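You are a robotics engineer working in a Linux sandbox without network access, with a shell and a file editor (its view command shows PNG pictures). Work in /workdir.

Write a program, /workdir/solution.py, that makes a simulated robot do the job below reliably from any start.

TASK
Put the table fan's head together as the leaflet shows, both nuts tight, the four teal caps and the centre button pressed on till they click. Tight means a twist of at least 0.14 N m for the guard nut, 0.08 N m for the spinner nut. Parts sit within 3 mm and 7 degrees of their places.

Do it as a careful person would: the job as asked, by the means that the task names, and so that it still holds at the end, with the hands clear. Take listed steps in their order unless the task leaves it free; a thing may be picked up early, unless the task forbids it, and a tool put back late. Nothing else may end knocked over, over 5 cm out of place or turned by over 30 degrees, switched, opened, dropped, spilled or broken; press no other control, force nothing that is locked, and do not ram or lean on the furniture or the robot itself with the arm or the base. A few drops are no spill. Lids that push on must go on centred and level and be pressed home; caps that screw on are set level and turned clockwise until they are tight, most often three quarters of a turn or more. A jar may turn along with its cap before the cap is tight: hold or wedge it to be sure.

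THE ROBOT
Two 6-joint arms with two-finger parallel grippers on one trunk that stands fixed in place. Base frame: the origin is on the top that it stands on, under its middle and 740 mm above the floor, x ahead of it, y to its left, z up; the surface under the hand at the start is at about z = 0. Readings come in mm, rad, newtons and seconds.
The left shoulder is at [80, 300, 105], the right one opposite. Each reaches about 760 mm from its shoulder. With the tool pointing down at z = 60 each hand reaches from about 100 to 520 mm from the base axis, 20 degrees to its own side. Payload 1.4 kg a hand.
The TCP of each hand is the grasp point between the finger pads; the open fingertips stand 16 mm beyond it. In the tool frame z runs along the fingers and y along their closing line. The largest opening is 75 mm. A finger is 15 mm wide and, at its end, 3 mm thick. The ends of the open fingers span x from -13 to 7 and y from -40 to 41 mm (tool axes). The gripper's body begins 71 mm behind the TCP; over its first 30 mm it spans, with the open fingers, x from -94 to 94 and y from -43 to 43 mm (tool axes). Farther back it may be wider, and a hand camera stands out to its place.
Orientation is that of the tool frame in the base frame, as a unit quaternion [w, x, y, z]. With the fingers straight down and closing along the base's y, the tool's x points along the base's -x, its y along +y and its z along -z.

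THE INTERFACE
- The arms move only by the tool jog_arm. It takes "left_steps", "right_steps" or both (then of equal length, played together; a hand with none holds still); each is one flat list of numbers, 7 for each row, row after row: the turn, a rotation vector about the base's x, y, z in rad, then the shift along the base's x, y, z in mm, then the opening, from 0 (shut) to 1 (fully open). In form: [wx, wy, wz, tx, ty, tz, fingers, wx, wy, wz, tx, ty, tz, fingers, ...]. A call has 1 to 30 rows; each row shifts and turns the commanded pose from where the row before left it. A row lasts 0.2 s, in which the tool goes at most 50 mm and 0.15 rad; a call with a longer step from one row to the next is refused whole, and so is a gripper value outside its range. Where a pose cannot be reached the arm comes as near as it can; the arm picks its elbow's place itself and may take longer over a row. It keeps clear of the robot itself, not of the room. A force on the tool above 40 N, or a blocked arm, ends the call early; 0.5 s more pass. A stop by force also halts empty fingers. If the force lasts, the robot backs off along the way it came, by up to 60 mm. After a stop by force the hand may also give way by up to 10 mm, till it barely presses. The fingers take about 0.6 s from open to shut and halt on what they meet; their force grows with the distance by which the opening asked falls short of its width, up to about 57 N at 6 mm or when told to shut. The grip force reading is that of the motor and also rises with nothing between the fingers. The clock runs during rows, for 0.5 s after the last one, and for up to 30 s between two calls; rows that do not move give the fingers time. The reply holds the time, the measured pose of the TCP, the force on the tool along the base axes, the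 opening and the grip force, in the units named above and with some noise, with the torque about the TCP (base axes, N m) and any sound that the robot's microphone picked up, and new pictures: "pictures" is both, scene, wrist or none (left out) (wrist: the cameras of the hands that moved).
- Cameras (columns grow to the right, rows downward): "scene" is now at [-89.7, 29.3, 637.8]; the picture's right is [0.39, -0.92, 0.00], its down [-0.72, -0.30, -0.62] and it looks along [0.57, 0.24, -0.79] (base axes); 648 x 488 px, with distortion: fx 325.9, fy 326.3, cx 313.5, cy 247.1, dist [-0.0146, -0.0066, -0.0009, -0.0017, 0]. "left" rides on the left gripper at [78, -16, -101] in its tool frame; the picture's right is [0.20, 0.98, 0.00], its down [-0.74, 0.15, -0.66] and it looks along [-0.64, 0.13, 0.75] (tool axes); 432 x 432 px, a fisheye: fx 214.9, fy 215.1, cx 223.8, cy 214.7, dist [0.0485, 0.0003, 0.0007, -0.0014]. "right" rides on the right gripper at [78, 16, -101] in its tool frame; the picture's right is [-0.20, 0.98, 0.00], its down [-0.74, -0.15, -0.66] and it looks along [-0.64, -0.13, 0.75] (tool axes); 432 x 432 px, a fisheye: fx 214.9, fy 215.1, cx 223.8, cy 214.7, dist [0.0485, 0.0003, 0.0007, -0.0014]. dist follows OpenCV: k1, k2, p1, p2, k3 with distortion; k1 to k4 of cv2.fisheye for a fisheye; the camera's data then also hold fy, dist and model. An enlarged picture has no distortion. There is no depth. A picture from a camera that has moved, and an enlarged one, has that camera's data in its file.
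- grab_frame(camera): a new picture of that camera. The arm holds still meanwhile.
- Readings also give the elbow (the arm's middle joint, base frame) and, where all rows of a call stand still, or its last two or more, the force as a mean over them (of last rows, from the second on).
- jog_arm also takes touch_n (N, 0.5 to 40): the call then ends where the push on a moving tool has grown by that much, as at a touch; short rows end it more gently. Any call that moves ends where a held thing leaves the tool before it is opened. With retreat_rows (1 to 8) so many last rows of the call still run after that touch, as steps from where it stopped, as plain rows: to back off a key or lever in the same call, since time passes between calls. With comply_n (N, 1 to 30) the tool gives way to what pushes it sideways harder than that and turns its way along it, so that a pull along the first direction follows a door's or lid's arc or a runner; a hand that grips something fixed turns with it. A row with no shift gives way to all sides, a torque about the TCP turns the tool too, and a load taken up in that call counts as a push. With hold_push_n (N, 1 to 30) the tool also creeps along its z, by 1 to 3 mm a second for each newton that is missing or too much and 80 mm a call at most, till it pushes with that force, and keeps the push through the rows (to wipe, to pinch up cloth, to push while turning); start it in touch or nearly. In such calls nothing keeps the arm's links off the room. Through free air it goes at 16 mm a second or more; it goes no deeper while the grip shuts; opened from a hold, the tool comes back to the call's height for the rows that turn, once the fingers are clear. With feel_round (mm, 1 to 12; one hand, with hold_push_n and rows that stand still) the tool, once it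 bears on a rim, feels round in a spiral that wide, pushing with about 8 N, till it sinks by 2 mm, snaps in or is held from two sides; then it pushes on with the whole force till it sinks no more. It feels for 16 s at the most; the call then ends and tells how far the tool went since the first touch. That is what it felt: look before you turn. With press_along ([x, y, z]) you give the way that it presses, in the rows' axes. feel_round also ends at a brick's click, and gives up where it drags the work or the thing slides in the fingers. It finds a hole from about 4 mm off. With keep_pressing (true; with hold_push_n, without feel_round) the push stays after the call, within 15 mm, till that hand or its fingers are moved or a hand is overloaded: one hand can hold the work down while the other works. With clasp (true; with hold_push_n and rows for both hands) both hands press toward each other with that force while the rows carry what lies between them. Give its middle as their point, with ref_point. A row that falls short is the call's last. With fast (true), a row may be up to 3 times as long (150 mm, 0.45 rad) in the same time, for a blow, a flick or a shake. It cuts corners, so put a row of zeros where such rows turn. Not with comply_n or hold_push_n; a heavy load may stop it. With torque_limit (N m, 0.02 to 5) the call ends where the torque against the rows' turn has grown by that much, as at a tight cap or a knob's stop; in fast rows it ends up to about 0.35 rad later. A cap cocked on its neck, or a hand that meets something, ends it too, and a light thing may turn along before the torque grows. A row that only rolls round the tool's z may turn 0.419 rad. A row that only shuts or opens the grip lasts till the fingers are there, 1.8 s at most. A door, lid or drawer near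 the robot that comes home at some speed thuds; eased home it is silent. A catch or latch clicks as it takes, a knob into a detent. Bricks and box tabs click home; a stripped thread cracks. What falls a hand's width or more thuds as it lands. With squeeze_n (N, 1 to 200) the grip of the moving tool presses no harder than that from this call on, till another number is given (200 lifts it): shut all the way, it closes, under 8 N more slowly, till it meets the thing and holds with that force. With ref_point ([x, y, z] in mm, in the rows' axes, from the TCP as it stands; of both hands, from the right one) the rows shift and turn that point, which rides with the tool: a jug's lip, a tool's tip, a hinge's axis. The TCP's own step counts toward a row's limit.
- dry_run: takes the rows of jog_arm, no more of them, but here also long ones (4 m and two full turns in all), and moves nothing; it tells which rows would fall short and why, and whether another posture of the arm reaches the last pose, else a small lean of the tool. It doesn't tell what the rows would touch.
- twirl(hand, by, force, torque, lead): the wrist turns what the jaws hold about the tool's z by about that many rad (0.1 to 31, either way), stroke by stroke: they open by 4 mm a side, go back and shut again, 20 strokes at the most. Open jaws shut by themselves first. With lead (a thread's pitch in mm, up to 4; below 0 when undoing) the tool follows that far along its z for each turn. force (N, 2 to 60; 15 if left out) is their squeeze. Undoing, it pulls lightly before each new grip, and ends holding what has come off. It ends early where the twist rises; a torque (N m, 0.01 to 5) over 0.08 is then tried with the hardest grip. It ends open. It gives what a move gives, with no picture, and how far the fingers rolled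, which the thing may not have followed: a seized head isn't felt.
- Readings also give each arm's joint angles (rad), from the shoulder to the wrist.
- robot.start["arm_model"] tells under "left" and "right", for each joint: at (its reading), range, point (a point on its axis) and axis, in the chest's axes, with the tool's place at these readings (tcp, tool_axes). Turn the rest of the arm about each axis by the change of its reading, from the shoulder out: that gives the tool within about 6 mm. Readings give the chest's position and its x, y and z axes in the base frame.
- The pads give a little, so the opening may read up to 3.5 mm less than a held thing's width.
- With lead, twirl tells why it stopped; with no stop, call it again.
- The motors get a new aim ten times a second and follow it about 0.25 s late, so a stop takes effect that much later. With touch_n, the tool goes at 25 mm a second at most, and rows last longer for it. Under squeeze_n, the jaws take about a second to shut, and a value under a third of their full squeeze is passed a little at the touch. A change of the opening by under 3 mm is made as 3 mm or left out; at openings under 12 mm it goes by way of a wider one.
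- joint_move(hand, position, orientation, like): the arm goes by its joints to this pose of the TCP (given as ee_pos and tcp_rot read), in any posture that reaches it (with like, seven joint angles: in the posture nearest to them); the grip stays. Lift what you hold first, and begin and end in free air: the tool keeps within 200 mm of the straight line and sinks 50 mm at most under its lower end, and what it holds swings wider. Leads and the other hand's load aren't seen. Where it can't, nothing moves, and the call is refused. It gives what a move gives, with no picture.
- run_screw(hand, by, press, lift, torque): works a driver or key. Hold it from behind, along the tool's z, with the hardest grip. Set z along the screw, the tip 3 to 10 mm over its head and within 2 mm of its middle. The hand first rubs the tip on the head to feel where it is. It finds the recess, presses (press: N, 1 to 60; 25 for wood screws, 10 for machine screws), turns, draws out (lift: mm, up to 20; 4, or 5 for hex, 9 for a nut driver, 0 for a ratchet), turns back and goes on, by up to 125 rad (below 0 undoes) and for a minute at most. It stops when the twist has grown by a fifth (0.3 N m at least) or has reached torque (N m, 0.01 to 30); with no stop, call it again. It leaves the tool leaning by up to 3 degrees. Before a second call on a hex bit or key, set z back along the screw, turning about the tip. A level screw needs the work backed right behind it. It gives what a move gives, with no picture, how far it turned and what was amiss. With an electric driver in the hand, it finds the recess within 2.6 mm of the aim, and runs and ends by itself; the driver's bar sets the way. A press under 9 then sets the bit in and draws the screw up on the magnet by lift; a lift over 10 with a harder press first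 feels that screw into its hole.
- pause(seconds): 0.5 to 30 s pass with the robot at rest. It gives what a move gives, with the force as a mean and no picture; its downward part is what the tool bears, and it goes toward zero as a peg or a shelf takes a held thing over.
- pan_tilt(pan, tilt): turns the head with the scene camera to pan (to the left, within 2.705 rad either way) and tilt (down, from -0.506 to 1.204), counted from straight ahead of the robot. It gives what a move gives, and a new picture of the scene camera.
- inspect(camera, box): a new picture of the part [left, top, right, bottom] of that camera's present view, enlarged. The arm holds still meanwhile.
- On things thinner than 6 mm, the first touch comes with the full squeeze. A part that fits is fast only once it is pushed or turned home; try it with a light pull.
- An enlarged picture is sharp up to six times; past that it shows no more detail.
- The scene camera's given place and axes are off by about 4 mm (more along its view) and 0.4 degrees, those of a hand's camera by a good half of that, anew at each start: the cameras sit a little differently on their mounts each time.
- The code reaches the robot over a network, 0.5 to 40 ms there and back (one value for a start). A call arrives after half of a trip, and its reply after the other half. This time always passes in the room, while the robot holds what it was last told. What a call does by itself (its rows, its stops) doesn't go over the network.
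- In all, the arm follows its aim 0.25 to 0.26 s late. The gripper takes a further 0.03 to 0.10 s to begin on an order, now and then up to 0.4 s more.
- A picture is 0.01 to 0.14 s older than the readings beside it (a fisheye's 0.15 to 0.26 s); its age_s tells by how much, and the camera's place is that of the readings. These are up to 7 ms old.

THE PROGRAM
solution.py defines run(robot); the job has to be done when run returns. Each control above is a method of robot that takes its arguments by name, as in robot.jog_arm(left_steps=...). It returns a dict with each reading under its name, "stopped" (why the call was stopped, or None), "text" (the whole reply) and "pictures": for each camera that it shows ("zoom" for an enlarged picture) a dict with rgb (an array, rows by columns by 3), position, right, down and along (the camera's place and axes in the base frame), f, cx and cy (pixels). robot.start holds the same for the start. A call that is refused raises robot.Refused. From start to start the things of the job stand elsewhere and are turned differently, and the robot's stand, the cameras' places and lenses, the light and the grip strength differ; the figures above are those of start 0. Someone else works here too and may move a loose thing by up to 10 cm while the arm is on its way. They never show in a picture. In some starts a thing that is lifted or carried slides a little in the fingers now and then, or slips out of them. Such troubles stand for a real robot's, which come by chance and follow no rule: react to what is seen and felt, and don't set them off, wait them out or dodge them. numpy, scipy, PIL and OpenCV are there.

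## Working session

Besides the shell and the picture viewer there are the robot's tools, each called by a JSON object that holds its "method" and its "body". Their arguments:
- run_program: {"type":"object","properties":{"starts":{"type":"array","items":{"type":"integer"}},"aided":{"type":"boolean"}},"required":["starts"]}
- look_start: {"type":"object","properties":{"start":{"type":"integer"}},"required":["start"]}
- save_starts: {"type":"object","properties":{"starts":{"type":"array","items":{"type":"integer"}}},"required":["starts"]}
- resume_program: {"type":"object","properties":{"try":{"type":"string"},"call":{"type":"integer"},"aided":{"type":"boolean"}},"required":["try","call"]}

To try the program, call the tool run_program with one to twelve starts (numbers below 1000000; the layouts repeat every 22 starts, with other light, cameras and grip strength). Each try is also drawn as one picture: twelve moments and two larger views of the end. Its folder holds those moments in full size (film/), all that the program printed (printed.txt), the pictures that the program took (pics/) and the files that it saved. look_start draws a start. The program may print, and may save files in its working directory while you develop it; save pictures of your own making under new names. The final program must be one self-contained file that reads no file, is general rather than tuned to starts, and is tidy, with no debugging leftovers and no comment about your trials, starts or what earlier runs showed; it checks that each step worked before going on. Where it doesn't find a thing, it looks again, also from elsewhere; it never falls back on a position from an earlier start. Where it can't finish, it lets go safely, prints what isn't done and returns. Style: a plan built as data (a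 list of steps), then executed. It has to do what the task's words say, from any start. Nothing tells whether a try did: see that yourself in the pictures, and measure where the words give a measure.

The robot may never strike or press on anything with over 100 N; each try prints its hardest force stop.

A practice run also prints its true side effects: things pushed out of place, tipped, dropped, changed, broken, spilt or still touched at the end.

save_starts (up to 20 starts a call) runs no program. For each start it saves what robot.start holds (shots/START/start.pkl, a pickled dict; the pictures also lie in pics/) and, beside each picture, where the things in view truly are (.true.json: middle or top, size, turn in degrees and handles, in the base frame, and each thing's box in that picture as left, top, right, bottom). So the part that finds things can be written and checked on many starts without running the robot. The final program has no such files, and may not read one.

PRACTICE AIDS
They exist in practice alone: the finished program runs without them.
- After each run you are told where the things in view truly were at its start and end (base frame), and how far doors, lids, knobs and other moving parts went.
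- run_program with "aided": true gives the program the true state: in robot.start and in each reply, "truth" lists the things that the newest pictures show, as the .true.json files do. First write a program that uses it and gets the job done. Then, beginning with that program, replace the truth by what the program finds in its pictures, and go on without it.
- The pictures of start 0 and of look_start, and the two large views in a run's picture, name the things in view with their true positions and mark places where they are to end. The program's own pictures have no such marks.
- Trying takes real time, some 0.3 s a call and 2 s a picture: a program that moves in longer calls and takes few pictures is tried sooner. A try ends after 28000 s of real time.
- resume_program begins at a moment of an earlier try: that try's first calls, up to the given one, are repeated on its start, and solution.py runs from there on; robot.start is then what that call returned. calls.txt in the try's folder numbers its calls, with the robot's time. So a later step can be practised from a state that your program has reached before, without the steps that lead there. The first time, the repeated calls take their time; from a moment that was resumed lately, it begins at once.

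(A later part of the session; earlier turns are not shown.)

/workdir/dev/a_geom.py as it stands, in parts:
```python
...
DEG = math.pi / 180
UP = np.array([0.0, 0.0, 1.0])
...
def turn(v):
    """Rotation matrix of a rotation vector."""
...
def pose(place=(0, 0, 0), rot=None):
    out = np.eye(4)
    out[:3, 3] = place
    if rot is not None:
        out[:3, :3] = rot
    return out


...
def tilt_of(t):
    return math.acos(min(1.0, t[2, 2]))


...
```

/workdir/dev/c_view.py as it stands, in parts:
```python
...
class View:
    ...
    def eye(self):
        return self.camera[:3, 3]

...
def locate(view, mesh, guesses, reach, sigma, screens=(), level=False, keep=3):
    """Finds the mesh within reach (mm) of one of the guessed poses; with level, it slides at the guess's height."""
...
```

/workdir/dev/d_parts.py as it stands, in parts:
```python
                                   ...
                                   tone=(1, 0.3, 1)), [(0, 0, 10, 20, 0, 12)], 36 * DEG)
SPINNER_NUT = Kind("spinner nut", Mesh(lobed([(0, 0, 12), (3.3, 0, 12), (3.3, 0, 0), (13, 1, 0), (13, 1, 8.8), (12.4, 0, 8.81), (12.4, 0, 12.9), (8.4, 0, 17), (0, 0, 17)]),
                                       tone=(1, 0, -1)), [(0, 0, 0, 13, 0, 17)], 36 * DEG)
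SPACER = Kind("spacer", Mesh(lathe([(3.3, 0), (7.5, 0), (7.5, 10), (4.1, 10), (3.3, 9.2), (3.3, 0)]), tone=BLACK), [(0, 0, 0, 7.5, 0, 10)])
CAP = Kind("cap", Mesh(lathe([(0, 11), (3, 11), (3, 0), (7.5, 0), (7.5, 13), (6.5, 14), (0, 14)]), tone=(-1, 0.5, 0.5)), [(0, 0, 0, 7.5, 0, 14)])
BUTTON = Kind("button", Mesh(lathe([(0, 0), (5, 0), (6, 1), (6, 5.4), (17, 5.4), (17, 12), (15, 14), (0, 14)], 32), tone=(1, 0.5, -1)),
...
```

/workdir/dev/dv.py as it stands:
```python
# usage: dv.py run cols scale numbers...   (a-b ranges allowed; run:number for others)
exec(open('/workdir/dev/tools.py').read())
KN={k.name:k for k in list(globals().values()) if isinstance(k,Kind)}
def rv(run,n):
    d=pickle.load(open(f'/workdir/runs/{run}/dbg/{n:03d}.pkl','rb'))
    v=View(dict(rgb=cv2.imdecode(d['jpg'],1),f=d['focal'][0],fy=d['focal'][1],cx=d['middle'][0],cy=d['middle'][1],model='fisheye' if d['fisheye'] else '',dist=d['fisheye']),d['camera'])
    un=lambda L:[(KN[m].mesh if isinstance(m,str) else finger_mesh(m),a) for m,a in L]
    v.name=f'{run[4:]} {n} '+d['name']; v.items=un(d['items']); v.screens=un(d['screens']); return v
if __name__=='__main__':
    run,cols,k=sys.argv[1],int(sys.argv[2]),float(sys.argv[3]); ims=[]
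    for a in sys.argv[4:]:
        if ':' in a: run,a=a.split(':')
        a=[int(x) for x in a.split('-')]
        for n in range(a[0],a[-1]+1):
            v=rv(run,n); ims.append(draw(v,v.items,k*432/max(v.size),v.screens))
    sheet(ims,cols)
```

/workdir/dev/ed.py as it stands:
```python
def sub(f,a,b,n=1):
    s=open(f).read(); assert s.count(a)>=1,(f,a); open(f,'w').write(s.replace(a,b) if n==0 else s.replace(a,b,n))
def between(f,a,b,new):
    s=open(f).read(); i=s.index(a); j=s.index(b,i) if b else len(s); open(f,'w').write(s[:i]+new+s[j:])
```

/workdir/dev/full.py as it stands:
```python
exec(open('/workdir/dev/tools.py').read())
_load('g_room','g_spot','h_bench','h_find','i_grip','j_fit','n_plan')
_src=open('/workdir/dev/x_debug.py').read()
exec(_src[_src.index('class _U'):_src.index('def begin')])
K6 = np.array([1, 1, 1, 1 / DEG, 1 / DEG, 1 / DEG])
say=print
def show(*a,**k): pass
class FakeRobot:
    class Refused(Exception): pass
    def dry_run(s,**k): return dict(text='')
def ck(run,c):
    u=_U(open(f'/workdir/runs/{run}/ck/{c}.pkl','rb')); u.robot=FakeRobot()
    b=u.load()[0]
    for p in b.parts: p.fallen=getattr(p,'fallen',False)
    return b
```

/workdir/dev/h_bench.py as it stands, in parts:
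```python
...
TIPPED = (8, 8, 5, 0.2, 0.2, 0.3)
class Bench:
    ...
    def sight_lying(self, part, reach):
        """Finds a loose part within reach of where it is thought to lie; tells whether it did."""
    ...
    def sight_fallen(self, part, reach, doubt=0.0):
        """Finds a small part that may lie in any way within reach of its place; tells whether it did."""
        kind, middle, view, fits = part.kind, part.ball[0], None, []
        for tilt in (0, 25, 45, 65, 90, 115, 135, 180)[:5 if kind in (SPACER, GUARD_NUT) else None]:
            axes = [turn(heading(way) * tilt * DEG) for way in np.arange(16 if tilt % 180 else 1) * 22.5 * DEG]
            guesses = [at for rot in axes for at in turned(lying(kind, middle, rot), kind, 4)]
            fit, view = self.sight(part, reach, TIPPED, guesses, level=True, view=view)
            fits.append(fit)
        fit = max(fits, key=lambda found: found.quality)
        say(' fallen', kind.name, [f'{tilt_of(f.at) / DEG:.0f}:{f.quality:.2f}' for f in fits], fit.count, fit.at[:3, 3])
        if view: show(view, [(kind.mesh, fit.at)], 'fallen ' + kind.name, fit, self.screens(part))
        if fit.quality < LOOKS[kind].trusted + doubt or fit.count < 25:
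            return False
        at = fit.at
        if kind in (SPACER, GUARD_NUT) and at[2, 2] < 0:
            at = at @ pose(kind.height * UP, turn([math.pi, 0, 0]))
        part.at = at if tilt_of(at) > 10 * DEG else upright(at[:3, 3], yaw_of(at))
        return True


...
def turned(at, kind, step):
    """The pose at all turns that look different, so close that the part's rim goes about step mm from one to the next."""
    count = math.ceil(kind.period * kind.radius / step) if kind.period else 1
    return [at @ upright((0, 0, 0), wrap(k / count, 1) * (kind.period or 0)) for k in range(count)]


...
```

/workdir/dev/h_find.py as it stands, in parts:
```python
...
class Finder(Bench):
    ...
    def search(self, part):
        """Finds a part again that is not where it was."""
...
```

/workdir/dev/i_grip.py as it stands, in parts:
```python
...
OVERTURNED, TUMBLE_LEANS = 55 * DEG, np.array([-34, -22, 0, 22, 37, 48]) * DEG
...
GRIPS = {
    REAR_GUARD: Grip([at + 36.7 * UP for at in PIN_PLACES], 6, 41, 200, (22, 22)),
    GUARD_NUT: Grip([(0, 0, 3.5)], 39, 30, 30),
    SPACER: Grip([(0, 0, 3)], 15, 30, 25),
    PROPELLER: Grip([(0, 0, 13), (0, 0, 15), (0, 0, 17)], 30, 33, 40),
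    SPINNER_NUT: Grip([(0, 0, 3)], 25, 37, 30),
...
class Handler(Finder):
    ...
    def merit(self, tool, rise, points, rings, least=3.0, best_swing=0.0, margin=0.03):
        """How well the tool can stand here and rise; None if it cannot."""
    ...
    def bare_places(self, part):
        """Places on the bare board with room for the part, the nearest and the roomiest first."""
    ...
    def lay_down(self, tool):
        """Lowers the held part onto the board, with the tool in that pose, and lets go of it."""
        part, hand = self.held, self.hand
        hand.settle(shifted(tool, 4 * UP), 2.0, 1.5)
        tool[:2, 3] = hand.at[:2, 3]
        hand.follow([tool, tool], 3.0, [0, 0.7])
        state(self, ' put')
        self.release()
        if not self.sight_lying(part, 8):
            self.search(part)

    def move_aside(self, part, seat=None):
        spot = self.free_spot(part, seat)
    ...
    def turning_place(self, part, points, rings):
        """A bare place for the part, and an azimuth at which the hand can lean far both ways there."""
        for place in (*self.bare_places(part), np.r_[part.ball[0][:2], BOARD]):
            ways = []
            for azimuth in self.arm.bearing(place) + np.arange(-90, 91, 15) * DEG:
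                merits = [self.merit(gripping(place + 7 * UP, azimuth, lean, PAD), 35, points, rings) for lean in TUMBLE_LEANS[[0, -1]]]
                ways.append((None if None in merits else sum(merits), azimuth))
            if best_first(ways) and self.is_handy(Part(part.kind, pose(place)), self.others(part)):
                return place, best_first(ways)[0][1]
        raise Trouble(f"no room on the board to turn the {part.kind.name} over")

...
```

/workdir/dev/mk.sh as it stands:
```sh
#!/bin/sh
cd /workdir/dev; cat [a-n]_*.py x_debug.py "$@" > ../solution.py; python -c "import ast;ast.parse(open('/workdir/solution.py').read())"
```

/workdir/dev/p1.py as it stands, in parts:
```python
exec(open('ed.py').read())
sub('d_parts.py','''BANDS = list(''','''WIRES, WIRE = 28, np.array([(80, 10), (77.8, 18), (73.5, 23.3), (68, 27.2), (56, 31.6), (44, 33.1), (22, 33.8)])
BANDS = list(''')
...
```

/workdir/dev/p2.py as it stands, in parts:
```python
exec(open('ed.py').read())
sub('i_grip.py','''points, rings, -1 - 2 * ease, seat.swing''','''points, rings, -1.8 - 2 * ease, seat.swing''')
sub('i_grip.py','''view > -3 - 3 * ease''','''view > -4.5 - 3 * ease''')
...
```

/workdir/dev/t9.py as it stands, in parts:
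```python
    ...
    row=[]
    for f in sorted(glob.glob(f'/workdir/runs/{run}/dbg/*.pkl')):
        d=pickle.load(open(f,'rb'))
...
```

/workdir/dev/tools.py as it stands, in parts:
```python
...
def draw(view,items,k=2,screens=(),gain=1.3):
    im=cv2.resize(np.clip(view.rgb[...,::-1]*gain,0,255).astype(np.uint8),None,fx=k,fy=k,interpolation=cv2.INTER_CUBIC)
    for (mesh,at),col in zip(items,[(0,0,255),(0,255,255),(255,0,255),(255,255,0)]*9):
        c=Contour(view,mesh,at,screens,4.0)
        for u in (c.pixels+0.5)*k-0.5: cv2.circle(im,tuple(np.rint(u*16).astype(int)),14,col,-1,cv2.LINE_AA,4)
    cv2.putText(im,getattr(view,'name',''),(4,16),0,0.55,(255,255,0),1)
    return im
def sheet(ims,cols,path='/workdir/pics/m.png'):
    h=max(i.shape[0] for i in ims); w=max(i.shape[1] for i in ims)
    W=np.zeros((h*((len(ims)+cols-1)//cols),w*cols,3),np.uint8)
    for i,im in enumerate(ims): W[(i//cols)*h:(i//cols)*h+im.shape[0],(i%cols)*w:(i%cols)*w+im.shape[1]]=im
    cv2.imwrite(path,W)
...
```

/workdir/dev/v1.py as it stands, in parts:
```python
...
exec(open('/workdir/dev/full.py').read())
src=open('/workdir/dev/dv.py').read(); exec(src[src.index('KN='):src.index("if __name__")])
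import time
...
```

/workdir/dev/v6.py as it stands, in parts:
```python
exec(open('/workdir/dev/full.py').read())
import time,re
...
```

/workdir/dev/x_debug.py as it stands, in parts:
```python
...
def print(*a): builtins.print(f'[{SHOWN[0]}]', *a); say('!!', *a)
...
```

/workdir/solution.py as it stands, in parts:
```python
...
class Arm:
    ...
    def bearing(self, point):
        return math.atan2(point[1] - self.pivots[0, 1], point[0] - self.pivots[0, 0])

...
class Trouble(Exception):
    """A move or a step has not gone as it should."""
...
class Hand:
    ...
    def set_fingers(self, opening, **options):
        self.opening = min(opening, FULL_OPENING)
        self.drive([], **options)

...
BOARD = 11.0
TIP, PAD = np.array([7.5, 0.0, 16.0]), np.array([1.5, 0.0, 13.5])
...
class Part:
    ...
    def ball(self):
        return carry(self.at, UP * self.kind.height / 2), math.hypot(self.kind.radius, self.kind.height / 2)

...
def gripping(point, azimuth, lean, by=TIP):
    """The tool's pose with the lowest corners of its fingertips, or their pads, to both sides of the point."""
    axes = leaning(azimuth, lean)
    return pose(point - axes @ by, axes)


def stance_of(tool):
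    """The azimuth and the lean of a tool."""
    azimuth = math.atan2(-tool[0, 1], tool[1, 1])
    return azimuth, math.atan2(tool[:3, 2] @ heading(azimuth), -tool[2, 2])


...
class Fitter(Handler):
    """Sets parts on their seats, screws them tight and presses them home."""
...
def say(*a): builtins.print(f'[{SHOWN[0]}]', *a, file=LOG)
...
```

```bash
cd /workdir/runs; for s in 53 16 47; do echo; cut -c1-175 050_start$s/log.txt | grep -v -E 'stops so far| shut | open '; done
```

```text
[0] 048_start53
[0] == upset button call 1 t1 wall1 cpu0
[0] way merit -93.8 [45.00 -34.00] elbow 2.08 [215.82 290.01 18.59]
[1]  lying button 0.92 280 [220.30 292.88 12.58] [-0.03 -1.64 2.27 -0.02 0.06 -3.79]
[2]  lying button 0.98 373 [220.45 293.05 12.57] [0.16 0.17 -0.00 -0.08 0.06 -0.28]
[2]  down t11 tip [216.06 288.49 20.90] az45.0 lean-34.3 w48.0 g0.2 F [-0.90 -0.50 0.40] M [0.01 0.01 -0.02]
[3]  held 0.91 [-0.53 0.34 0.73 1.06 1.47 -0.44] 32.7
[3] tumble [330.00 278.00 11.00] [-79.64 54.00] 87.88002125750349
[3]  put t23 tip [329.98 279.21 21.92] az-79.7 lean54.0 w32.7 g32.6 F [0.10 0.10 1.10] M [0.03 0.00 0.01]
[4]  fallen button ['2:0.14', '32:0.17', '39:0.12', '66:0.34', '92:0.35', '113:0.32', '134:0.16', '178:0.13'] 349 [332.94 266.13 29.33]
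[6] spot button 0.51 [331.88 271.76 11.00]
[7]  fallen button ['5:0.20', '27:0.22', '44:0.25', '64:0.26', '92:0.77', '108:0.23', '140:0.19', '172:0.17'] 198 [327.66 271.95 30.47]
[8] now 91.73658814252613
[8] way merit 11.9 [-78.79 -34.00] elbow 1.82 [325.06 285.06 31.54]
[9]  fallen button ['5:0.18', '27:0.21', '44:0.29', '65:0.15', '90:0.82', '116:0.21', '135:0.20', '169:0.09'] 200 [329.16 273.68 29.55]
[11]  fallen button ['6:0.20', '28:0.19', '45:0.17', '64:0.14', '90:0.81', '116:0.15', '133:0.16', '174:0.16'] 232 [329.53 274.60 29.62]
[12]  down t42 tip [327.21 287.76 31.83] az-78.9 lean-34.4 w47.5 g0.0 F [-1.30 0.40 -0.30] M [-0.03 0.00 -0.02]
[13]  held 0.78 [1.41 -0.79 -0.86 0.84 0.27 -1.44] 32.2
[13] tumble [332.00 270.00 11.00] [-81.27 52.00] 175.1378652675753
[13]  put t54 tip [328.30 273.15 12.42] az-81.1 lean51.8 w32.2 g32.4 F [0.90 -0.10 1.50] M [-0.01 0.03 -0.01]
[14]  fallen button ['1:0.49', '26:0.24', '46:0.20', '63:0.09', '97:0.07', '112:0.13', '137:0.16', '180:0.80'] 302 [328.71 270.53 26.07]
[15] now 179.73136681905504
[15] == right button call 45 t56 wall57 cpu6
[15] way merit -92.4 [-12.23 48.00] elbow 2.77 [326.61 271.01 12.93]
[16]  fallen button ['2:0.35', '26:0.17', '47:0.17', '66:0.17', '95:0.13', '104:0.14', '132:0.23', '179:0.74'] 266 [330.21 270.90 24.04]
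[18]  fallen button ['2:0.34', '23:0.25', '41:0.21', '67:0.13', '90:0.15', '119:0.19', '134:0.21', '179:0.76'] 307 [330.48 270.98 24.06]
[19]  down t69 tip [328.26 271.83 11.08] az-12.5 lean48.3 w48.3 g0.1 F [0.30 0.20 0.00] M [0.01 0.05 -0.02]
[20]  held 0.75 [0.68 0.50 0.18 -0.34 0.10 -0.11] 32.2
[20] tumble [332.00 270.00 11.00] [-81.27 -34.00] 98.26450798477315
[20]  put t80 tip [327.52 276.94 29.93] az-81.4 lean-34.0 w32.2 g31.3 F [0.40 -0.10 1.70] M [0.01 0.00 0.02]
[21]  fallen button ['3:0.12', '27:0.17', '46:0.17', '64:0.18', '91:0.70', '117:0.22', '134:0.18', '175:0.09'] 236 [329.55 261.66 31.41]
[22] now 90.72930523109406
[22] way merit 10.2 [-81.57 48.00] elbow 2.14 [328.20 270.72 25.19]
[23]  fallen button ['3:0.14', '18:0.24', '60:0.44', '73:0.58', '90:0.87', '126:0.41', '126:0.42', '174:0.19'] 312 [329.40 260.25 28.41]
[25]  fallen button ['2:0.10', '30:0.18', '39:0.26', '70:0.38', '90:0.96', '111:0.34', '119:0.36', '179:0.17'] 367 [329.80 259.76 28.54]
[26]  down t99 tip [328.39 268.87 22.31] az-81.5 lean48.1 w48.3 g0.0 F [0.00 0.00 -0.60] M [0.01 0.00 -0.01]
[27]  held 0.95 [0.75 1.13 -0.25 0.38 0.17 0.05] 32.2
[27] tumble [330.00 264.00 11.00] [-82.57 -34.00] 7.501755822211188
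[27]  put t113 tip [329.90 269.65 20.76] az-82.8 lean-34.2 w32.2 g31.8 F [-0.10 -0.30 1.10] M [-0.02 0.06 0.00]
[28]  fallen button ['0:0.95', '22:0.43', '36:0.29', '56:0.19', '92:0.09', '133:0.18', '142:0.23', '167:0.29'] 319 [331.54 263.36 14.19]
[29] now 0.0
[29] == upset cap call 88 t115 wall141 cpu13
[29] way merit -93.1 [-60.00 48.00] elbow 2.36 [379.91 128.00 12.46]
[30]  lying cap 0.96 158 [382.20 125.48 11.02] [1.21 -0.65 -0.57 -0.21 -0.21 2.07]
[31]  lying cap 0.81 190 [382.59 125.51 11.30] [0.39 0.02 0.28 -0.08 -0.27 2.54]
[31]  down t130 tip [381.00 127.19 12.32] az-60.1 lean48.2 w26.2 g0.1 F [-0.60 0.50 -0.10] M [-0.01 0.00 -0.01]
[32]  held 0.91 [0.06 0.14 0.08 -0.10 -0.27 -0.00] 14.2
[32] tumble [332.00 166.00 11.00] [-101.21 -34.00] 81.88178448684681
[32]  put t142 tip [332.41 172.93 21.61] az-101.4 lean-34.5 w14.2 g21.4 F [-0.40 1.50 2.30] M [0.01 0.03 -0.02]
[33]  fallen cap ['3:0.24', '24:0.27', '52:0.27', '70:0.32', '85:0.55', '116:0.39', '132:0.27', '177:0.24'] 146 [324.88 167.61 24.36]
[34] now 85.4469432393296
[34] way merit 1.9 [-12.01 37.00] elbow 2.44 [328.49 166.84 19.31]
[35]  fallen cap ['3:0.27', '31:0.57', '42:0.33', '59:0.27', '90:0.91', '115:0.34', '136:0.45', '169:0.35'] 147 [333.36 172.88 18.27]
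[36] now 89.80696349477861
[36] way merit 10.5 [-100.97 48.00] elbow 2.06 [332.44 168.13 12.17]
[37]  fallen cap ['1:0.24', '30:0.28', '47:0.27', '67:0.35', '90:0.78', '113:0.45', '137:0.33', '171:0.27'] 175 [332.73 171.74 18.81]
[39]  fallen cap ['3:0.20', '30:0.22', '60:0.35', '61:0.36', '90:0.79', '119:0.28', '134:0.24', '177:0.21'] 213 [333.06 171.45 18.83]
[40]  down t165 tip [331.63 166.72 12.27] az-100.9 lean48.0 w26.2 g0.0 F [0.80 0.00 1.30] M [0.03 0.00 0.01]
[41]  held 0.65 [0.08 -0.61 -0.04 0.36 0.01 1.08] 14.1
[41] tumble [338.00 176.00 11.00] [-99.02 -34.00] 172.3903416073704
[41]  put t177 tip [336.69 184.60 21.39] az-99.0 lean-33.8 w14.1 g21.3 F [-0.80 0.30 0.90] M [0.00 -0.02 0.01]
[42]  fallen cap ['0:0.57', '27:0.22', '46:0.31', '64:0.23', '89:0.25', '112:0.21', '134:0.30', '180:0.73'] 191 [335.65 176.59 27.79]
[43] now 179.52395402432697
[43] == right cap call 135 t179 wall243 cpu19
[43] way merit -91.0 [-24.85 48.00] elbow 2.68 [333.68 177.55 14.66]
[44]  fallen cap ['2:0.77', '17:0.38', '47:0.37', '63:0.27', '90:0.49', '120:0.32', '138:0.54', '179:0.78'] 184 [336.42 176.29 24.42]
[46]  fallen cap ['3:0.73', '21:0.31', '47:0.17', '64:0.20', '90:0.50', '117:0.27', '134:0.27', '179:0.79'] 221 [336.59 176.17 24.40]
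[47]  down t195 tip [335.04 176.82 11.63] az-25.1 lean48.0 w26.1 g0.1 F [-0.10 -0.60 0.50] M [-0.02 -0.01 0.01]
[48]  held 0.89 [0.09 0.70 0.48 0.04 0.09 -0.01] 14.2
[48] tumble [336.00 178.00 11.00] [-98.83 -34.00] 98.51899232822157
[48]  put t206 tip [338.03 183.38 21.39] az-99.1 lean-34.3 w14.2 g22.0 F [0.10 -0.10 1.60] M [-0.01 0.01 0.01]
[49]  fallen cap ['4:0.22', '25:0.28', '46:0.29', '65:0.31', '88:0.94', '115:0.33', '135:0.35', '177:0.19'] 143 [334.95 168.39 19.87]
[50] now 88.05965483189767
[50] way merit 12.0 [-99.31 48.00] elbow 2.05 [336.43 177.42 13.98]
[51]  fallen cap ['4:0.29', '24:0.26', '51:0.25', '82:0.43', '88:0.89', '102:0.40', '138:0.23', '175:0.32'] 206 [334.66 167.94 18.78]
[53]  fallen cap ['2:0.25', '24:0.25', '49:0.23', '64:0.39', '88:0.92', '108:0.31', '135:0.22', '178:0.24'] 247 [334.75 168.09 18.90]
[54]  down t222 tip [336.47 177.28 13.73] az-99.5 lean48.0 w26.2 g0.1 F [-0.20 0.40 0.30] M [0.01 -0.01 0.02]
[55]  held 0.92 [-0.55 -1.32 -0.16 -0.09 0.08 0.25] 14.2
[55] tumble [334.00 166.00 11.00] [-101.04 -34.00] 6.30109412161077
[55]  put t234 tip [335.49 171.27 22.41] az-100.8 lean-34.1 w14.2 g21.6 F [-0.70 -0.50 2.30] M [-0.02 -0.01 0.04]
[56]  fallen cap ['1:0.90', '2:0.84', '43:0.29', '68:0.26', '91:0.31', '123:0.24', '140:0.30', '180:0.58'] 188 [334.48 164.33 13.36]
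[57] now 0.0

[0] 048_start16
[0] == upset cap call 1 t1 wall1 cpu0
[0] way merit -92.7 [-15.00 48.00] elbow 2.83 [311.40 257.21 12.42]
[1]  lying cap 0.94 159 [314.26 256.00 10.43] [0.77 -0.65 -1.13 0.11 -0.18 -0.75]
[2]  lying cap 0.89 179 [314.85 256.04 10.54] [0.60 0.04 0.11 0.08 -0.06 1.73]
[2]  down t12 tip [312.96 256.28 11.83] az-15.0 lean48.1 w26.2 g0.1 F [-0.20 0.60 0.90] M [0.00 -0.02 0.07]
[3]  held 0.88 [0.18 0.72 0.19 -0.21 -0.28 0.01] 14.1
[3] tumble [424.00 292.00 11.00] [88.76 -34.00] 81.95609449639204
[3]  put t24 tip [424.76 286.41 20.96] az88.8 lean-33.9 w14.1 g21.5 F [-0.70 -0.20 0.80] M [0.02 0.03 0.02]
[4]  fallen cap ['4:0.25', '26:0.25', '50:0.30', '67:0.49', '90:0.93', '114:0.44', '128:0.33', '176:0.23'] 135 [425.72 286.52 20.09]
[5] now 89.67074202153962
[5] way merit -1.5 [-91.04 -22.00] elbow 1.64 [425.97 300.01 20.06]
[6]  fallen cap ['3:0.25', '20:0.24', '67:0.42', '71:0.62', '89:0.96', '114:0.55', '123:0.34', '177:0.23'] 149 [424.59 287.84 19.28]
[8]  fallen cap ['3:0.24', '31:0.24', '62:0.34', '69:0.60', '89:0.95', '116:0.52', '125:0.27', '177:0.23'] 167 [424.83 288.77 19.71]
[9]  down t40 tip [425.44 301.92 19.20] az-91.2 lean-21.9 w25.9 g0.1 F [-0.90 -0.10 -1.50] M [-0.02 0.01 0.00]
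[10]  held 0.93 [-0.06 -0.35 -0.51 -0.06 -0.03 -0.20] 13.8
[10] tumble [430.00 292.00 11.00] [88.78 50.00] 161.4141354341659
[10]  put t64 tip [430.64 289.39 19.00] az88.7 lean49.5 w13.8 g26.9 F [-0.30 1.60 12.50] M [-1.59 -0.11 -0.21]
[11]  fallen cap ['1:0.57', '23:0.28', '48:0.14', '66:0.14', '89:0.42', '114:0.21', '134:0.17', '180:0.42'] 188 [429.24 288.19 10.57]
[12] now 0.0
[12] way merit -92.3 [-0.00 48.00] elbow 2.49 [427.09 288.19 11.44]
[13]  fallen cap ['3:0.70', '20:0.43', '49:0.22', '70:0.28', '90:0.57', '120:0.27', '148:0.37', '180:0.73'] 183 [429.56 288.37 24.97]
[14] now 179.73801806000384
[14] == right cap call 53 t73 wall95 cpu7
[14] way merit -93.0 [-3.60 48.00] elbow 2.49 [427.44 288.52 11.84]
[15]  fallen cap ['3:0.48', '21:0.44', '41:0.24', '70:0.26', '89:0.41', '121:0.30', '149:0.58', '180:0.75'] 187 [429.62 288.20 25.27]
[17]  fallen cap ['3:0.71', '21:0.28', '38:0.20', '69:0.17', '90:0.52', '117:0.21', '145:0.26', '180:0.70'] 177 [430.30 287.25 10.61]
[18] now 0.0
[18] == upset spinner nut call 62 t82 wall106 cpu9
[18] way merit -92.4 [-0.00 48.00] elbow 2.69 [363.05 268.28 13.71]
[20]  lying spinner nut 0.21 242 [387.34 267.06 16.13] [22.14 -1.23 4.79 -0.10 0.13 -4.03]
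[21] spot spinner nut 0.51 [365.20 268.28 11.00]
[23]  lying spinner nut 0.00 232 [373.23 265.33 11.25] [8.02 -2.96 0.25 0.01 0.02 1.27]
[31]  fallen spinner nut ['11:0.03', '30:0.03', '45:0.06', '55:0.04', '84:0.06', '114:0.04', '137:0.07', '176:0.03'] 201 [375.39 249.37 32.83]
[32] spot spinner nut 0.81 [434.00 156.00 11.00]
[34]  lying spinner nut 0.80 198 [435.10 158.18 11.12] [1.10 2.18 0.12 0.11 0.21 -10.46]
[34] now 0.0
[34] !! no room on the board to turn the spinner nut over

[0] 048_start47
[0] == upset spinner nut call 1 t1 wall1 cpu0
[0] way merit -92.6 [-0.00 48.00] elbow 2.56 [388.03 219.76 13.97]
[2]  lying spinner nut 0.78 274 [393.06 219.25 11.79] [2.88 -0.51 0.19 -0.01 0.08 -0.18]
[4]  lying spinner nut 0.74 400 [393.83 218.99 11.38] [0.76 -0.26 -0.41 0.01 0.02 0.63]
[4]  down t15 tip [391.20 218.99 13.24] az-0.2 lean48.0 w39.1 g0.2 F [-0.20 0.30 -0.40] M [0.00 0.00 -0.02]
[5]  held 0.69 [0.25 -0.54 0.32 -0.10 -0.21 -1.24] 24.5
[5] tumble [332.00 262.00 11.00] [-67.93 -34.00] 81.86639424781963
[5]  put t37 tip [326.20 269.37 33.52] az-68.2 lean-34.2 w24.5 g29.5 F [-0.70 -5.60 14.60] M [0.12 -0.09 -0.02]
[6]  fallen spinner nut ['6:0.17', '22:0.25', '48:0.26', '66:0.24', '99:0.79', '126:0.27', '128:0.27', '175:0.24'] 311 [327.41 269.97 25.75]
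[7] now 98.7983015386001
[7] way merit 15.7 [-73.13 48.00] elbow 2.29 [329.22 263.99 18.32]
[8]  fallen spinner nut ['2:0.23', '24:0.21', '46:0.28', '69:0.31', '90:0.78', '112:0.31', '131:0.22', '179:0.20'] 268 [325.89 272.73 24.24]
[10]  fallen spinner nut ['2:0.17', '26:0.20', '50:0.23', '66:0.25', '90:0.80', '115:0.26', '129:0.27', '175:0.20'] 324 [325.53 272.84 24.21]
[11]  down t65 tip [327.97 268.09 16.86] az-73.2 lean47.8 w38.5 g0.1 F [1.40 -1.40 2.50] M [0.02 -0.06 -0.03]
[12]  held 0.77 [1.69 -1.25 0.59 3.74 0.86 1.61] 24.3
[12] tumble [330.00 264.00 11.00] [-67.57 -34.00] 173.81079700449848
[12]  put t76 tip [326.31 271.38 24.94] az-67.4 lean-34.3 w24.3 g29.4 F [0.00 -0.40 0.20] M [0.04 0.03 -0.01]
[13]  fallen spinner nut ['5:0.33', '11:0.30', '37:0.19', '67:0.19', '95:0.15', '121:0.18', '145:0.29', '179:0.86'] 239 [329.12 264.85 29.00]
[14] now 178.8802262300513
[14] == right spinner nut call 55 t78 wall130 cpu11
[14] way merit -91.3 [75.24 -34.00] elbow 1.93 [327.64 258.78 21.79]
[15]  fallen spinner nut ['5:0.33', '10:0.35', '32:0.21', '64:0.23', '85:0.14', '114:0.18', '147:0.32', '179:0.91'] 220 [330.10 266.68 29.33]
[17]  fallen spinner nut ['6:0.29', '11:0.33', '42:0.18', '63:0.19', '92:0.28', '117:0.20', '144:0.28', '179:0.84'] 272 [330.55 267.59 28.93]
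[18]  down t94 tip [329.11 261.01 21.60] az75.4 lean-34.0 w39.2 g0.0 F [0.10 0.80 -0.20] M [-0.03 0.02 -0.01]
[19]  held 0.82 [-0.05 -0.87 -0.71 -0.16 0.84 0.03] 24.7
[19] tumble [330.00 264.00 11.00] [-67.57 54.00] 91.89089769350446
[19]  put t107 tip [329.78 265.79 18.03] az-67.5 lean54.1 w24.7 g27.8 F [0.30 -0.40 1.10] M [0.03 -0.01 -0.01]
[20]  fallen spinner nut ['2:0.16', '26:0.17', '44:0.21', '71:0.32', '89:0.35', '107:0.42', '122:0.31', '178:0.15'] 314 [318.81 271.17 26.48]
[22] spot spinner nut 0.85 [322.00 260.00 11.00]
[23]  fallen spinner nut ['11:0.19', '22:0.28', '39:0.28', '61:0.33', '90:0.73', '119:0.32', '143:0.28', '176:0.18'] 218 [316.28 266.92 25.35]
[24] now 90.27188314550122
[24] way merit -0.7 [-67.40 -22.00] elbow 1.83 [317.05 265.07 25.24]
[25]  fallen spinner nut ['5:0.14', '18:0.18', '56:0.28', '62:0.28', '91:0.68', '120:0.27', '126:0.22', '174:0.16'] 301 [317.25 266.89 24.28]
[27]  fallen spinner nut ['3:0.13', '21:0.20', '56:0.22', '63:0.24', '91:0.72', '120:0.23', '128:0.20', '177:0.16'] 358 [317.98 267.15 24.00]
[28]  down t133 tip [319.09 264.87 23.68] az-67.5 lean-22.0 w39.1 g0.0 F [-0.60 -0.40 -0.40] M [0.01 0.01 -0.01]
[29]  held 0.72 [1.31 -0.18 -0.26 0.75 -1.81 -0.63] 24.3
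[29] tumble [330.00 264.00 11.00] [-67.57 52.00] 16.32431554659443
[29]  put t144 tip [329.78 266.02 18.80] az-67.5 lean52.2 w24.1 g27.8 F [-0.20 -0.30 2.60] M [0.01 -0.01 -0.01]
[30]  fallen spinner nut ['0:0.78', '26:0.22', '44:0.14', '66:0.14', '89:0.15', '115:0.18', '130:0.21', '177:0.29'] 336 [328.55 267.84 12.06]
[31] now 0.0
[31] == upset spacer call 100 t146 wall228 cpu27
[31] way merit -93.7 [-30.00 48.00] elbow 1.90 [544.24 255.69 18.08]
[32]  lying spacer 0.96 171 [548.74 254.21 19.34] [2.63 -0.40 0.12 -0.03 -0.20 -1.31]
[33]  lying spacer 0.97 197 [548.11 254.51 19.04] [-0.62 0.30 -0.30 0.08 -0.07 -0.16]
[33]  down t164 tip [546.07 255.71 17.20] az-30.0 lean47.7 w29.5 g0.1 F [-1.20 -0.20 -1.10] M [0.01 -0.05 0.02]
[34]  held 0.92 [1.72 1.09 1.11 2.11 -0.04 0.01] 13.1
[34] tumble [376.00 250.00 11.00] [-83.97 -34.00] 82.92530056572737
[34]  put t176 tip [374.63 256.74 23.46] az-83.7 lean-34.2 w13.1 g22.1 F [2.00 -1.10 2.70] M [-0.02 0.06 -0.05]
[35]  fallen spacer ['5:0.16', '28:0.19', '53:0.19', '65:0.27', '90:0.94'] 97 [375.50 254.10 18.66]
[36] now 89.76759515126591
[36] == right spacer call 124 t178 wall271 cpu29
[36] way merit 9.6 [-84.42 48.00] elbow 2.01 [375.77 251.27 12.50]
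[37]  fallen spacer ['1:0.23', '19:0.40', '51:0.46', '51:0.47', '90:0.73'] 233 [376.74 246.61 18.99]
[39]  fallen spacer ['6:0.28', '19:0.28', '44:0.24', '60:0.32', '90:0.78'] 276 [376.91 246.26 18.18]
[40]  down t192 tip [376.37 253.45 12.38] az-84.4 lean47.9 w29.2 g0.1 F [0.30 -0.50 -0.80] M [0.03 0.01 -0.01]
[41]  held 0.90 [0.60 0.27 0.46 -0.03 0.31 0.23] 13.1
[41] tumble [376.00 250.00 11.00] [-83.97 -34.00] 7.56328689422464
[41]    >> ['stopped in row 5 (left hand): the held thing left the tool; the commanded pose is now the measured one']
[41] !! the arm was stopped: stopped in row 5 (left hand): the held thing left the tool
[42] spot spacer 0.51 [365.65 246.40 11.00]
[43]  fallen spacer ['7:0.13', '29:0.12', '38:0.10', '67:0.13', '84:0.12'] 143 [348.78 264.18 10.18]
[44] spot spacer 0.41 [346.00 274.00 19.00]
[45]  fallen spacer ['2:0.22', '24:0.22', '53:0.62', '67:0.39', '90:0.70'] 79 [350.44 279.58 19.19]
[46] == upset guard nut call 149 t205 wall316 cpu32
[46] !! no room on the board to turn the guard nut over
```

```bash
cd /workdir/dev; cat > v7.py <<'EOF'
import sys; sys.argv=['x']
exec(open('/workdir/dev/full.py').read())
src=open('/workdir/dev/dv.py').read(); exec(src[src.index('KN='):src.index("if __name__")])
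ims=[]
for run,n in (('050_start53',43),('050_start53',45),('050_start53',47),('050_start53',57),('050_start16',12),('050_start16',14),('050_start16',18),('050_start53',31),('050_start16',5),('050_start53',36),('050_start47',14),('050_start47',18)):
    v=rv(run,n); ims.append(draw(v,[] if len(ims)<10 else v.items,330/max(v.size),v.screens))
sheet(ims,4)
EOF
python v7.py
```

```text
(no output)
```

View /workdir/pics/m.png

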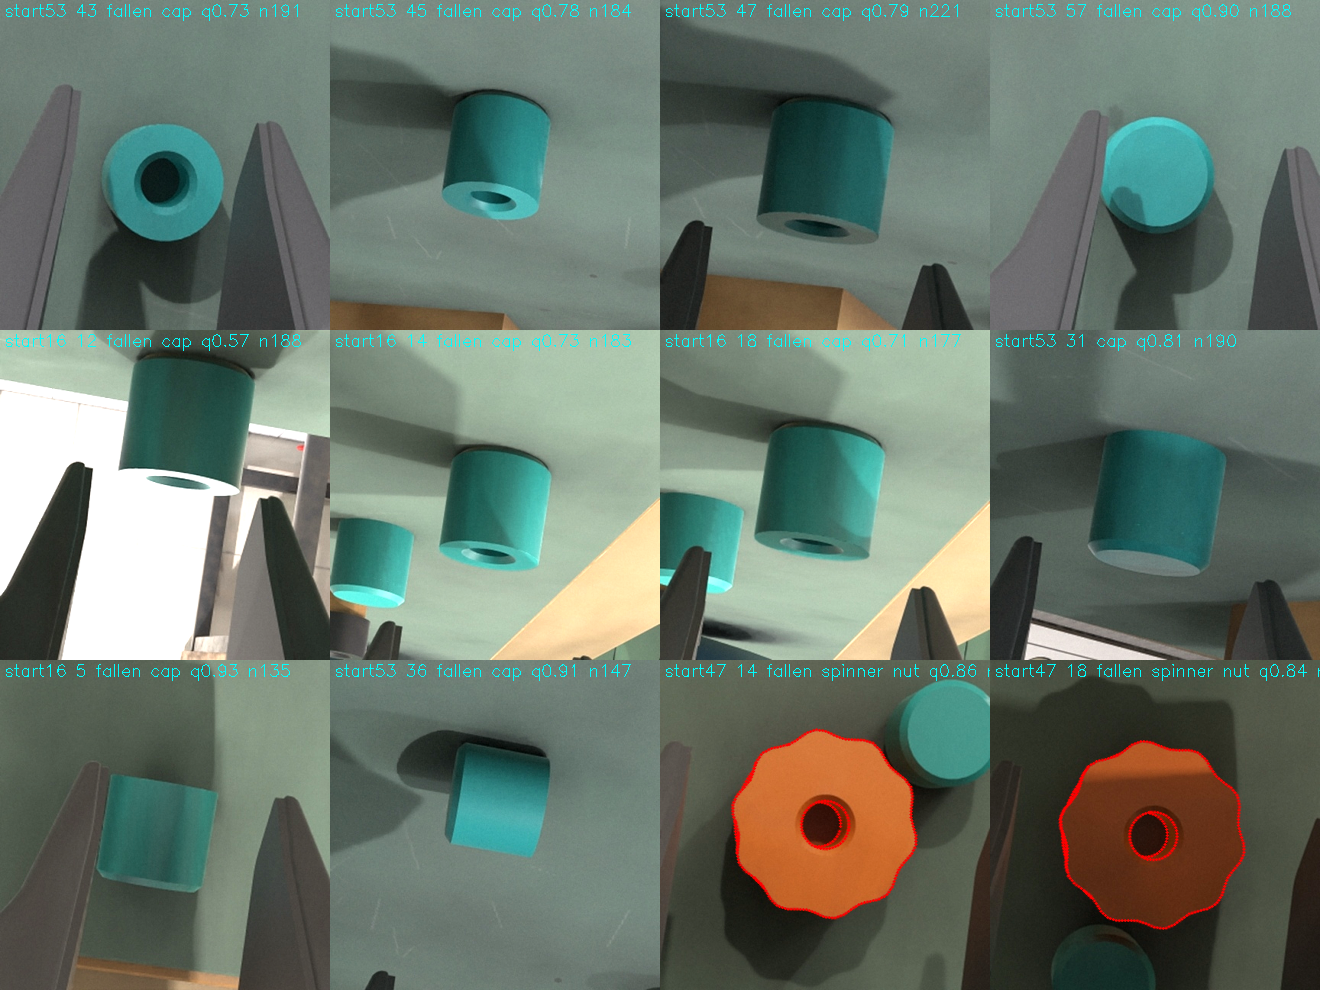

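```bash
cd /workdir/dev; python - <<'EOF'
exec(open('ed.py').read())
sub('d_parts.py','[(0, 11), (3, 11), (3, 0), (7.5, 0)','[(0, 11), (3, 11), (3, 1), (4, 0), (7.5, 0)')
sub('d_parts.py','(3.3, 0, 12), (3.3, 0, 0), (13, 1, 0),','(3.2, 0, 12), (3.2, 0, 0.9), (4.1, 0, 0), (13, 1, 0),')
sub('d_parts.py','[(0, 0, 12), (3.2, 0, 12)','[(0, 0, 12), (3.2, 0, 12)')
EOF
cat > v8.py <<'EOF'
import sys; sys.argv=['x']
exec(open('/workdir/dev/full.py').read())
src=open('/workdir/dev/dv.py').read(); exec(src[src.index('KN='):src.index("if __name__")])
import re
for run in ('050_start53','050_start16','050_start55'):
  for f in sorted(glob.glob(f'/workdir/runs/{run}/dbg/*.pkl')):
    v=rv(run,int(f[-7:-4]))
    if not re.search(r'fallen cap',v.name): continue
    at=v.items[0][1]; out=[]
    for a in (at, at@pose(14*UP,turn([math.pi,0,0]))):
        fit=locate(v,CAP.mesh,[a],3,TIPPED,v.screens,True); out.append(f'{tilt_of(fit.at)/DEG:4.0f} q{fit.quality:.2f} n{fit.quality*fit.count:.0f}')
    print(v.name[:11],out,f'view {math.asin((v.eye[2]-18)/np.linalg.norm(v.eye-at[:3,3]))/DEG:.0f}')
EOF
python v8.py; grep -E 'fallen|now|==|put' ../runs/050_start55/log.txt | cut -c1-160
```

```text
[0] == upset cap call 1 t1 wall1 cpu0
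[3]  put t22 tip [329.50 275.68 21.56] az71.6 lean-33.9 w14.2 g21.2 F [0.00 0.00 2.00] M [-0.03 0.00 0.01]
[4]  fallen cap ['6:0.17', '29:0.21', '48:0.26', '66:0.46', '88:0.91', '117:0.40', '128:0.30', '177:0.23'] 138 [330.15 277.09 20.38]
[5] now 88.14845976639354
[6]  fallen cap ['2:0.22', '24:0.24', '45:0.33', '68:0.24', '88:0.74', '114:0.29', '130:0.41', '173:0.24'] 176 [329.76 277.59 18.71]
[8]  fallen cap ['2:0.20', '30:0.16', '59:0.33', '62:0.27', '88:0.77', '114:0.23', '133:0.25', '177:0.19'] 212 [330.02 277.51 18.79]
[10]  put t51 tip [330.48 275.61 21.97] az71.1 lean-34.1 w14.0 g24.0 F [-0.90 -0.10 1.40] M [-0.04 0.04 0.01]
[11]  fallen cap ['0:0.55', '32:0.30', '45:0.28', '62:0.16', '90:0.25', '129:0.21', '135:0.26', '178:0.66'] 180 [333.35 283.31 30.66]
[12] now 178.07095304341075
[12] == right cap call 42 t54 wall62 cpu5
[13]  fallen cap ['2:0.78', '9:0.44', '48:0.35', '71:0.25', '89:0.51', '122:0.33', '135:0.45', '179:0.76'] 160 [334.76 283.19 11.61]
[14] now 0.0
[14] == upset button call 47 t60 wall68 cpu7
[17]  put t84 tip [406.06 233.84 21.97] az-100.8 lean53.8 w32.8 g34.2 F [-0.10 -0.50 1.00] M [0.04 0.03 -0.01]
[18]  fallen button ['1:0.13', '27:0.14', '46:0.14', '89:0.87', '89:0.42', '108:0.28', '130:0.15', '178:0.14'] 343 [408.12 227.33 30.00]
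[19] now 88.93742998659005
[20]  fallen button ['8:0.11', '26:0.12', '46:0.13', '89:0.81', '90:0.74', '116:0.14', '128:0.17', '161:0.07'] 200 [407.58 229.72 28.79]
[22]  fallen button ['2:0.07', '27:0.12', '42:0.17', '89:0.81', '91:0.79', '115:0.14', '127:0.14', '167:0.08'] 229 [407.89 229.79 28.68]
[24]  put t111 tip [404.54 226.96 13.43] az-102.0 lean51.7 w32.2 g34.7 F [-0.30 -0.40 1.20] M [-0.02 0.05 -0.02]
[25]  fallen button ['0:0.54', '27:0.23', '47:0.12', '62:0.17', '90:0.21', '116:0.13', '150:0.12', '180:0.80'] 304 [404.48 227.34 26.48]
[26] now 179.67082162798977
[26] == right button call 86 t113 wall140 cpu13
[27]  fallen button ['0:0.55', '18:0.29', '43:0.21', '66:0.16', '91:0.16', '115:0.17', '136:0.22', '180:0.69'] 239 [405.07 228.02 25.50]
[29]  fallen button ['1:0.42', '25:0.24', '46:0.20', '63:0.12', '89:0.14', '119:0.19', '136:0.18', '180:0.70'] 236 [405.75 229.15 25.23]
[31]  put t141 tip [405.45 233.30 30.03] az-101.9 lean-34.4 w32.4 g30.6 F [0.30 0.50 1.20] M [0.00 0.00 -0.01]
[32]  fallen button ['6:0.08', '25:0.10', '46:0.15', '64:0.18', '91:0.75', '118:0.21', '127:0.17', '171:0.10'] 288 [404.16 215.87 32.10]
[33] now 91.44386009448456
[34]  fallen button ['7:0.07', '27:0.09', '42:0.15', '66:0.19', '90:0.75', '116:0.17', '128:0.17', '178:0.08'] 246 [404.51 215.82 30.81]
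[36]  fallen button ['3:0.11', '26:0.11', '44:0.14', '66:0.19', '92:0.55', '117:0.17', '130:0.16', '174:0.09'] 283 [404.74 215.10 30.89]
[38]  put t173 tip [404.48 229.64 13.17] az-101.8 lean52.0 w32.8 g31.5 F [-0.30 -1.60 0.80] M [-0.04 0.04 -0.02]
[39]  fallen button ['0:0.44', '20:0.31', '46:0.13', '65:0.19', '73:0.19', '115:0.19', '160:0.17', '179:0.31'] 250 [403.40 226.35 13.65]
[42]  fallen button ['0:0.92', '23:0.55', '40:0.45', '65:0.40', '103:0.25', '116:0.37', '142:0.42', '180:0.63'] 261 [402.94 226.58 12.10]
[43] now 0.0Traceback (most recent call last):
  File "/workdir/dev/v8.py", line 12, in <module>
    print(v.name[:11],out,f'view {math.asin((v.eye[2]-18)/np.linalg.norm(v.eye-at[:3,3]))/DEG:.0f}')
                                  ~~~~~~~~~^^^^^^^^^^^^^^^^^^^^^^^^^^^^^^^^^^^^^^^^^^^^^^
ValueError: math domain error
```

```bash
cd /workdir/dev; sed -i 's/np.linalg.norm(v.eye-at\[:3,3\]))/np.linalg.norm(v.eye-np.r_[at[:2,3],18]))/' v8.py; python v8.py
```

```text
start53 34  ['  85 q0.56 n82', '  98 q0.50 n73'] view 87
start53 36  ['  90 q0.90 n132', '  91 q0.60 n108'] view 33
start53 38  ['  90 q0.71 n157', '  90 q0.60 n124'] view 22
start53 40  ['  90 q0.63 n170', '  90 q0.60 n148'] view 15
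start53 43  [' 179 q0.70 n171', '   0 q0.55 n119'] view 84
start53 45  [' 179 q0.83 n167', '   2 q0.78 n124'] view 22
start53 47  [' 179 q0.85 n206', '   3 q0.72 n136'] view 14
start53 50  ['  88 q0.96 n136', '  91 q0.69 n98'] view 84
start53 52  ['  88 q0.88 n179', '  92 q0.56 n123'] view 21
start53 54  ['  88 q0.91 n224', '  92 q0.54 n144'] view 14
start53 57  ['   1 q0.90 n170', ' 179 q0.43 n89'] view 85
start16 5 f ['  90 q0.93 n127', '  89 q0.68 n92'] view 84
start16 7 f ['  89 q0.96 n143', '  94 q0.58 n111'] view 78
start16 9 f ['  89 q0.95 n158', '  94 q0.62 n132'] view 76
start16 12  ['   3 q0.62 n114', ' 179 q0.47 n116'] view 11
start16 14  [' 180 q0.85 n172', '   3 q0.66 n103'] view 17
start16 16  [' 180 q0.85 n175', '   3 q0.61 n97'] view 17
start16 18  ['   3 q0.74 n131', ' 180 q0.75 n172'] view 14
start55 5 f ['  88 q0.88 n123', '  91 q0.71 n99'] view 84
start55 7 f ['  88 q0.66 n147', '  92 q0.61 n128'] view 22
start55 9 f ['  88 q0.60 n161', '  92 q0.58 n144'] view 14
start55 12  [' 178 q0.64 n148', '   2 q0.41 n84'] view 84
start55 14  ['   2 q0.76 n123', ' 179 q0.82 n169'] view 22
```

```bash
cd /workdir/dev; cat > v9.py <<'EOF'
import sys; sys.argv=['x']
exec(open('/workdir/dev/full.py').read())
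src=open('/workdir/dev/dv.py').read(); exec(src[src.index('KN='):src.index("if __name__")])
import re,random
random.seed(1); res={}
for f in sorted(glob.glob('/workdir/runs/048_*/log.txt')):
    run=f.split('/')[3]
    for n,name,q in re.findall(r'\[(\d+)\]  lying (cap|spinner nut|button) (\S+)',open(f).read()):
        if float(q)<0.5 or run=='048_start53' and int(n)>245: continue
        v=rv(run,int(n)); at=v.items[0][1]; kind=KN[name]; out=[]
        for a in (at, at@pose(kind.height*UP,turn([math.pi,0,0]))):
            fit=locate(v,kind.mesh,turned(a,kind,4),4,TIPPED,v.screens,True); out.append((fit.quality,fit.count*(fit.quality-1/3)))
        res.setdefault(name,[]).append((out[1][1]/out[0][1],run,n,np.round(out,2).tolist()))
for k,L in res.items():
    L.sort(reverse=True); print(k,len(L)); [print('  ',round(l[0],2),*l[1:]) for l in L[:5]]
EOF
timeout 570 python v9.py
```

```text
cap 163
   0.73 048_start56 223 [[0.95, 102.33], [0.71, 75.0]]
   0.71 048_start53 214 [[0.91, 100.33], [0.69, 71.0]]
   0.71 048_start16 218 [[0.97, 110.0], [0.72, 77.67]]
   0.7 048_start36 205 [[0.95, 102.0], [0.69, 71.0]]
   0.69 048_start63 203 [[0.95, 106.0], [0.7, 73.33]]
spinner nut 49
   0.14 048_start63 20 [[0.79, 85.67], [0.4, 12.0]]
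   0.13 048_start48 30 [[0.81, 122.33], [0.4, 15.67]]
   0.07 048_start23 28 [[0.87, 120.0], [0.37, 8.67]]
   0.06 048_start45 28 [[0.85, 99.33], [0.36, 5.67]]
   0.0 048_start56 33 [[0.76, 96.33], [0.33, 0.33]]
button 43
   0.59 048_start45 36 [[0.83, 114.67], [0.63, 67.67]]
   0.58 048_start56 41 [[0.86, 109.33], [0.64, 63.0]]
   0.57 048_start48 234 [[0.92, 144.67], [0.61, 82.0]]
   0.57 048_start2 33 [[0.87, 120.33], [0.64, 68.0]]
   0.55 048_start55 42 [[0.87, 111.33], [0.63, 61.0]]
```

```bash
cd /workdir/dev; python - <<'EOF'
exec(open('ed.py').read())
sub('h_bench.py','''        fit = max(fits, key=lambda found: found.quality)
        say(' fallen\'''','''        fit = max(fits, key=lambda found: found.count * (found.quality - 0.33) * (1 + 0.08 * found.at[:3, 2] @ part.at[:3, 2]))
        say(' fallen\'''')
sub('i_grip.py','''        for place in (*self.bare_places(part), np.r_[part.ball[0][:2], BOARD]):
            ways = []
            for azimuth in self.arm.bearing(place) + np.arange(-90, 91, 15) * DEG:
                merits = [self.merit(gripping(place + 7 * UP, azimuth, lean, PAD), 35, points, rings) for lean in TUMBLE_LEANS[[0, -1]]]''',
'''        for most, place in itertools.product(TUMBLE_LEANS[:-3:-1], (*self.bare_places(part), np.r_[part.ball[0][:2], BOARD])):
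            ways = []
            for azimuth in self.arm.bearing(place) + np.arange(-90, 91, 15) * DEG:
                merits = [self.merit(gripping(place + 7 * UP, azimuth, lean, PAD), 35, points, rings) for lean in (TUMBLE_LEANS[0], most)]''')
sub('i_grip.py','''        if not self.sight_lying(part, 8):
            self.search(part)
''','''        if not self.sight_lying(part, 8):
            part.fallen = part.kind.radius < 30
            self.search(part)
''')
EOF
cat > x8.py <<'EOF'

_travel = Fitter.travel
DROPPED = {}
def _dropping(self, goal):
    """practice only: lets a small part fall once on its way to the seat"""
    part = self.held
    if part is not None and part.kind.radius < 30 and goal[2, 3] > 70 and part.kind not in DROPPED and sys._getframe(1).f_code.co_name == 'bring':
        DROPPED[part.kind] = 1; dice = np.random.default_rng(int(self.robot.start['left_ee_pos'][0] * 10) + len(DROPPED))
        if dice.random() < 0.75:
            h = self.hand; az, ln = stance_of(h.at)
            _travel(self, gripping(h.tip + dice.uniform(25, 70) * UP, az, np.clip(ln + dice.uniform(-30, 25) * DEG, 15 * DEG, 60 * DEG)))
            say('DROP', part.kind.name, h.tip)
            keep = h.opening; h.set_fingers(GRIPS[part.kind].opening); h.set_fingers(0)
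            raise Trouble('dropped on purpose')
    return _travel(self, goal)
Fitter.travel = _dropping
EOF
sh mk.sh x8.py; python -m py_compile ../solution.py
```

```text
(no output)
```

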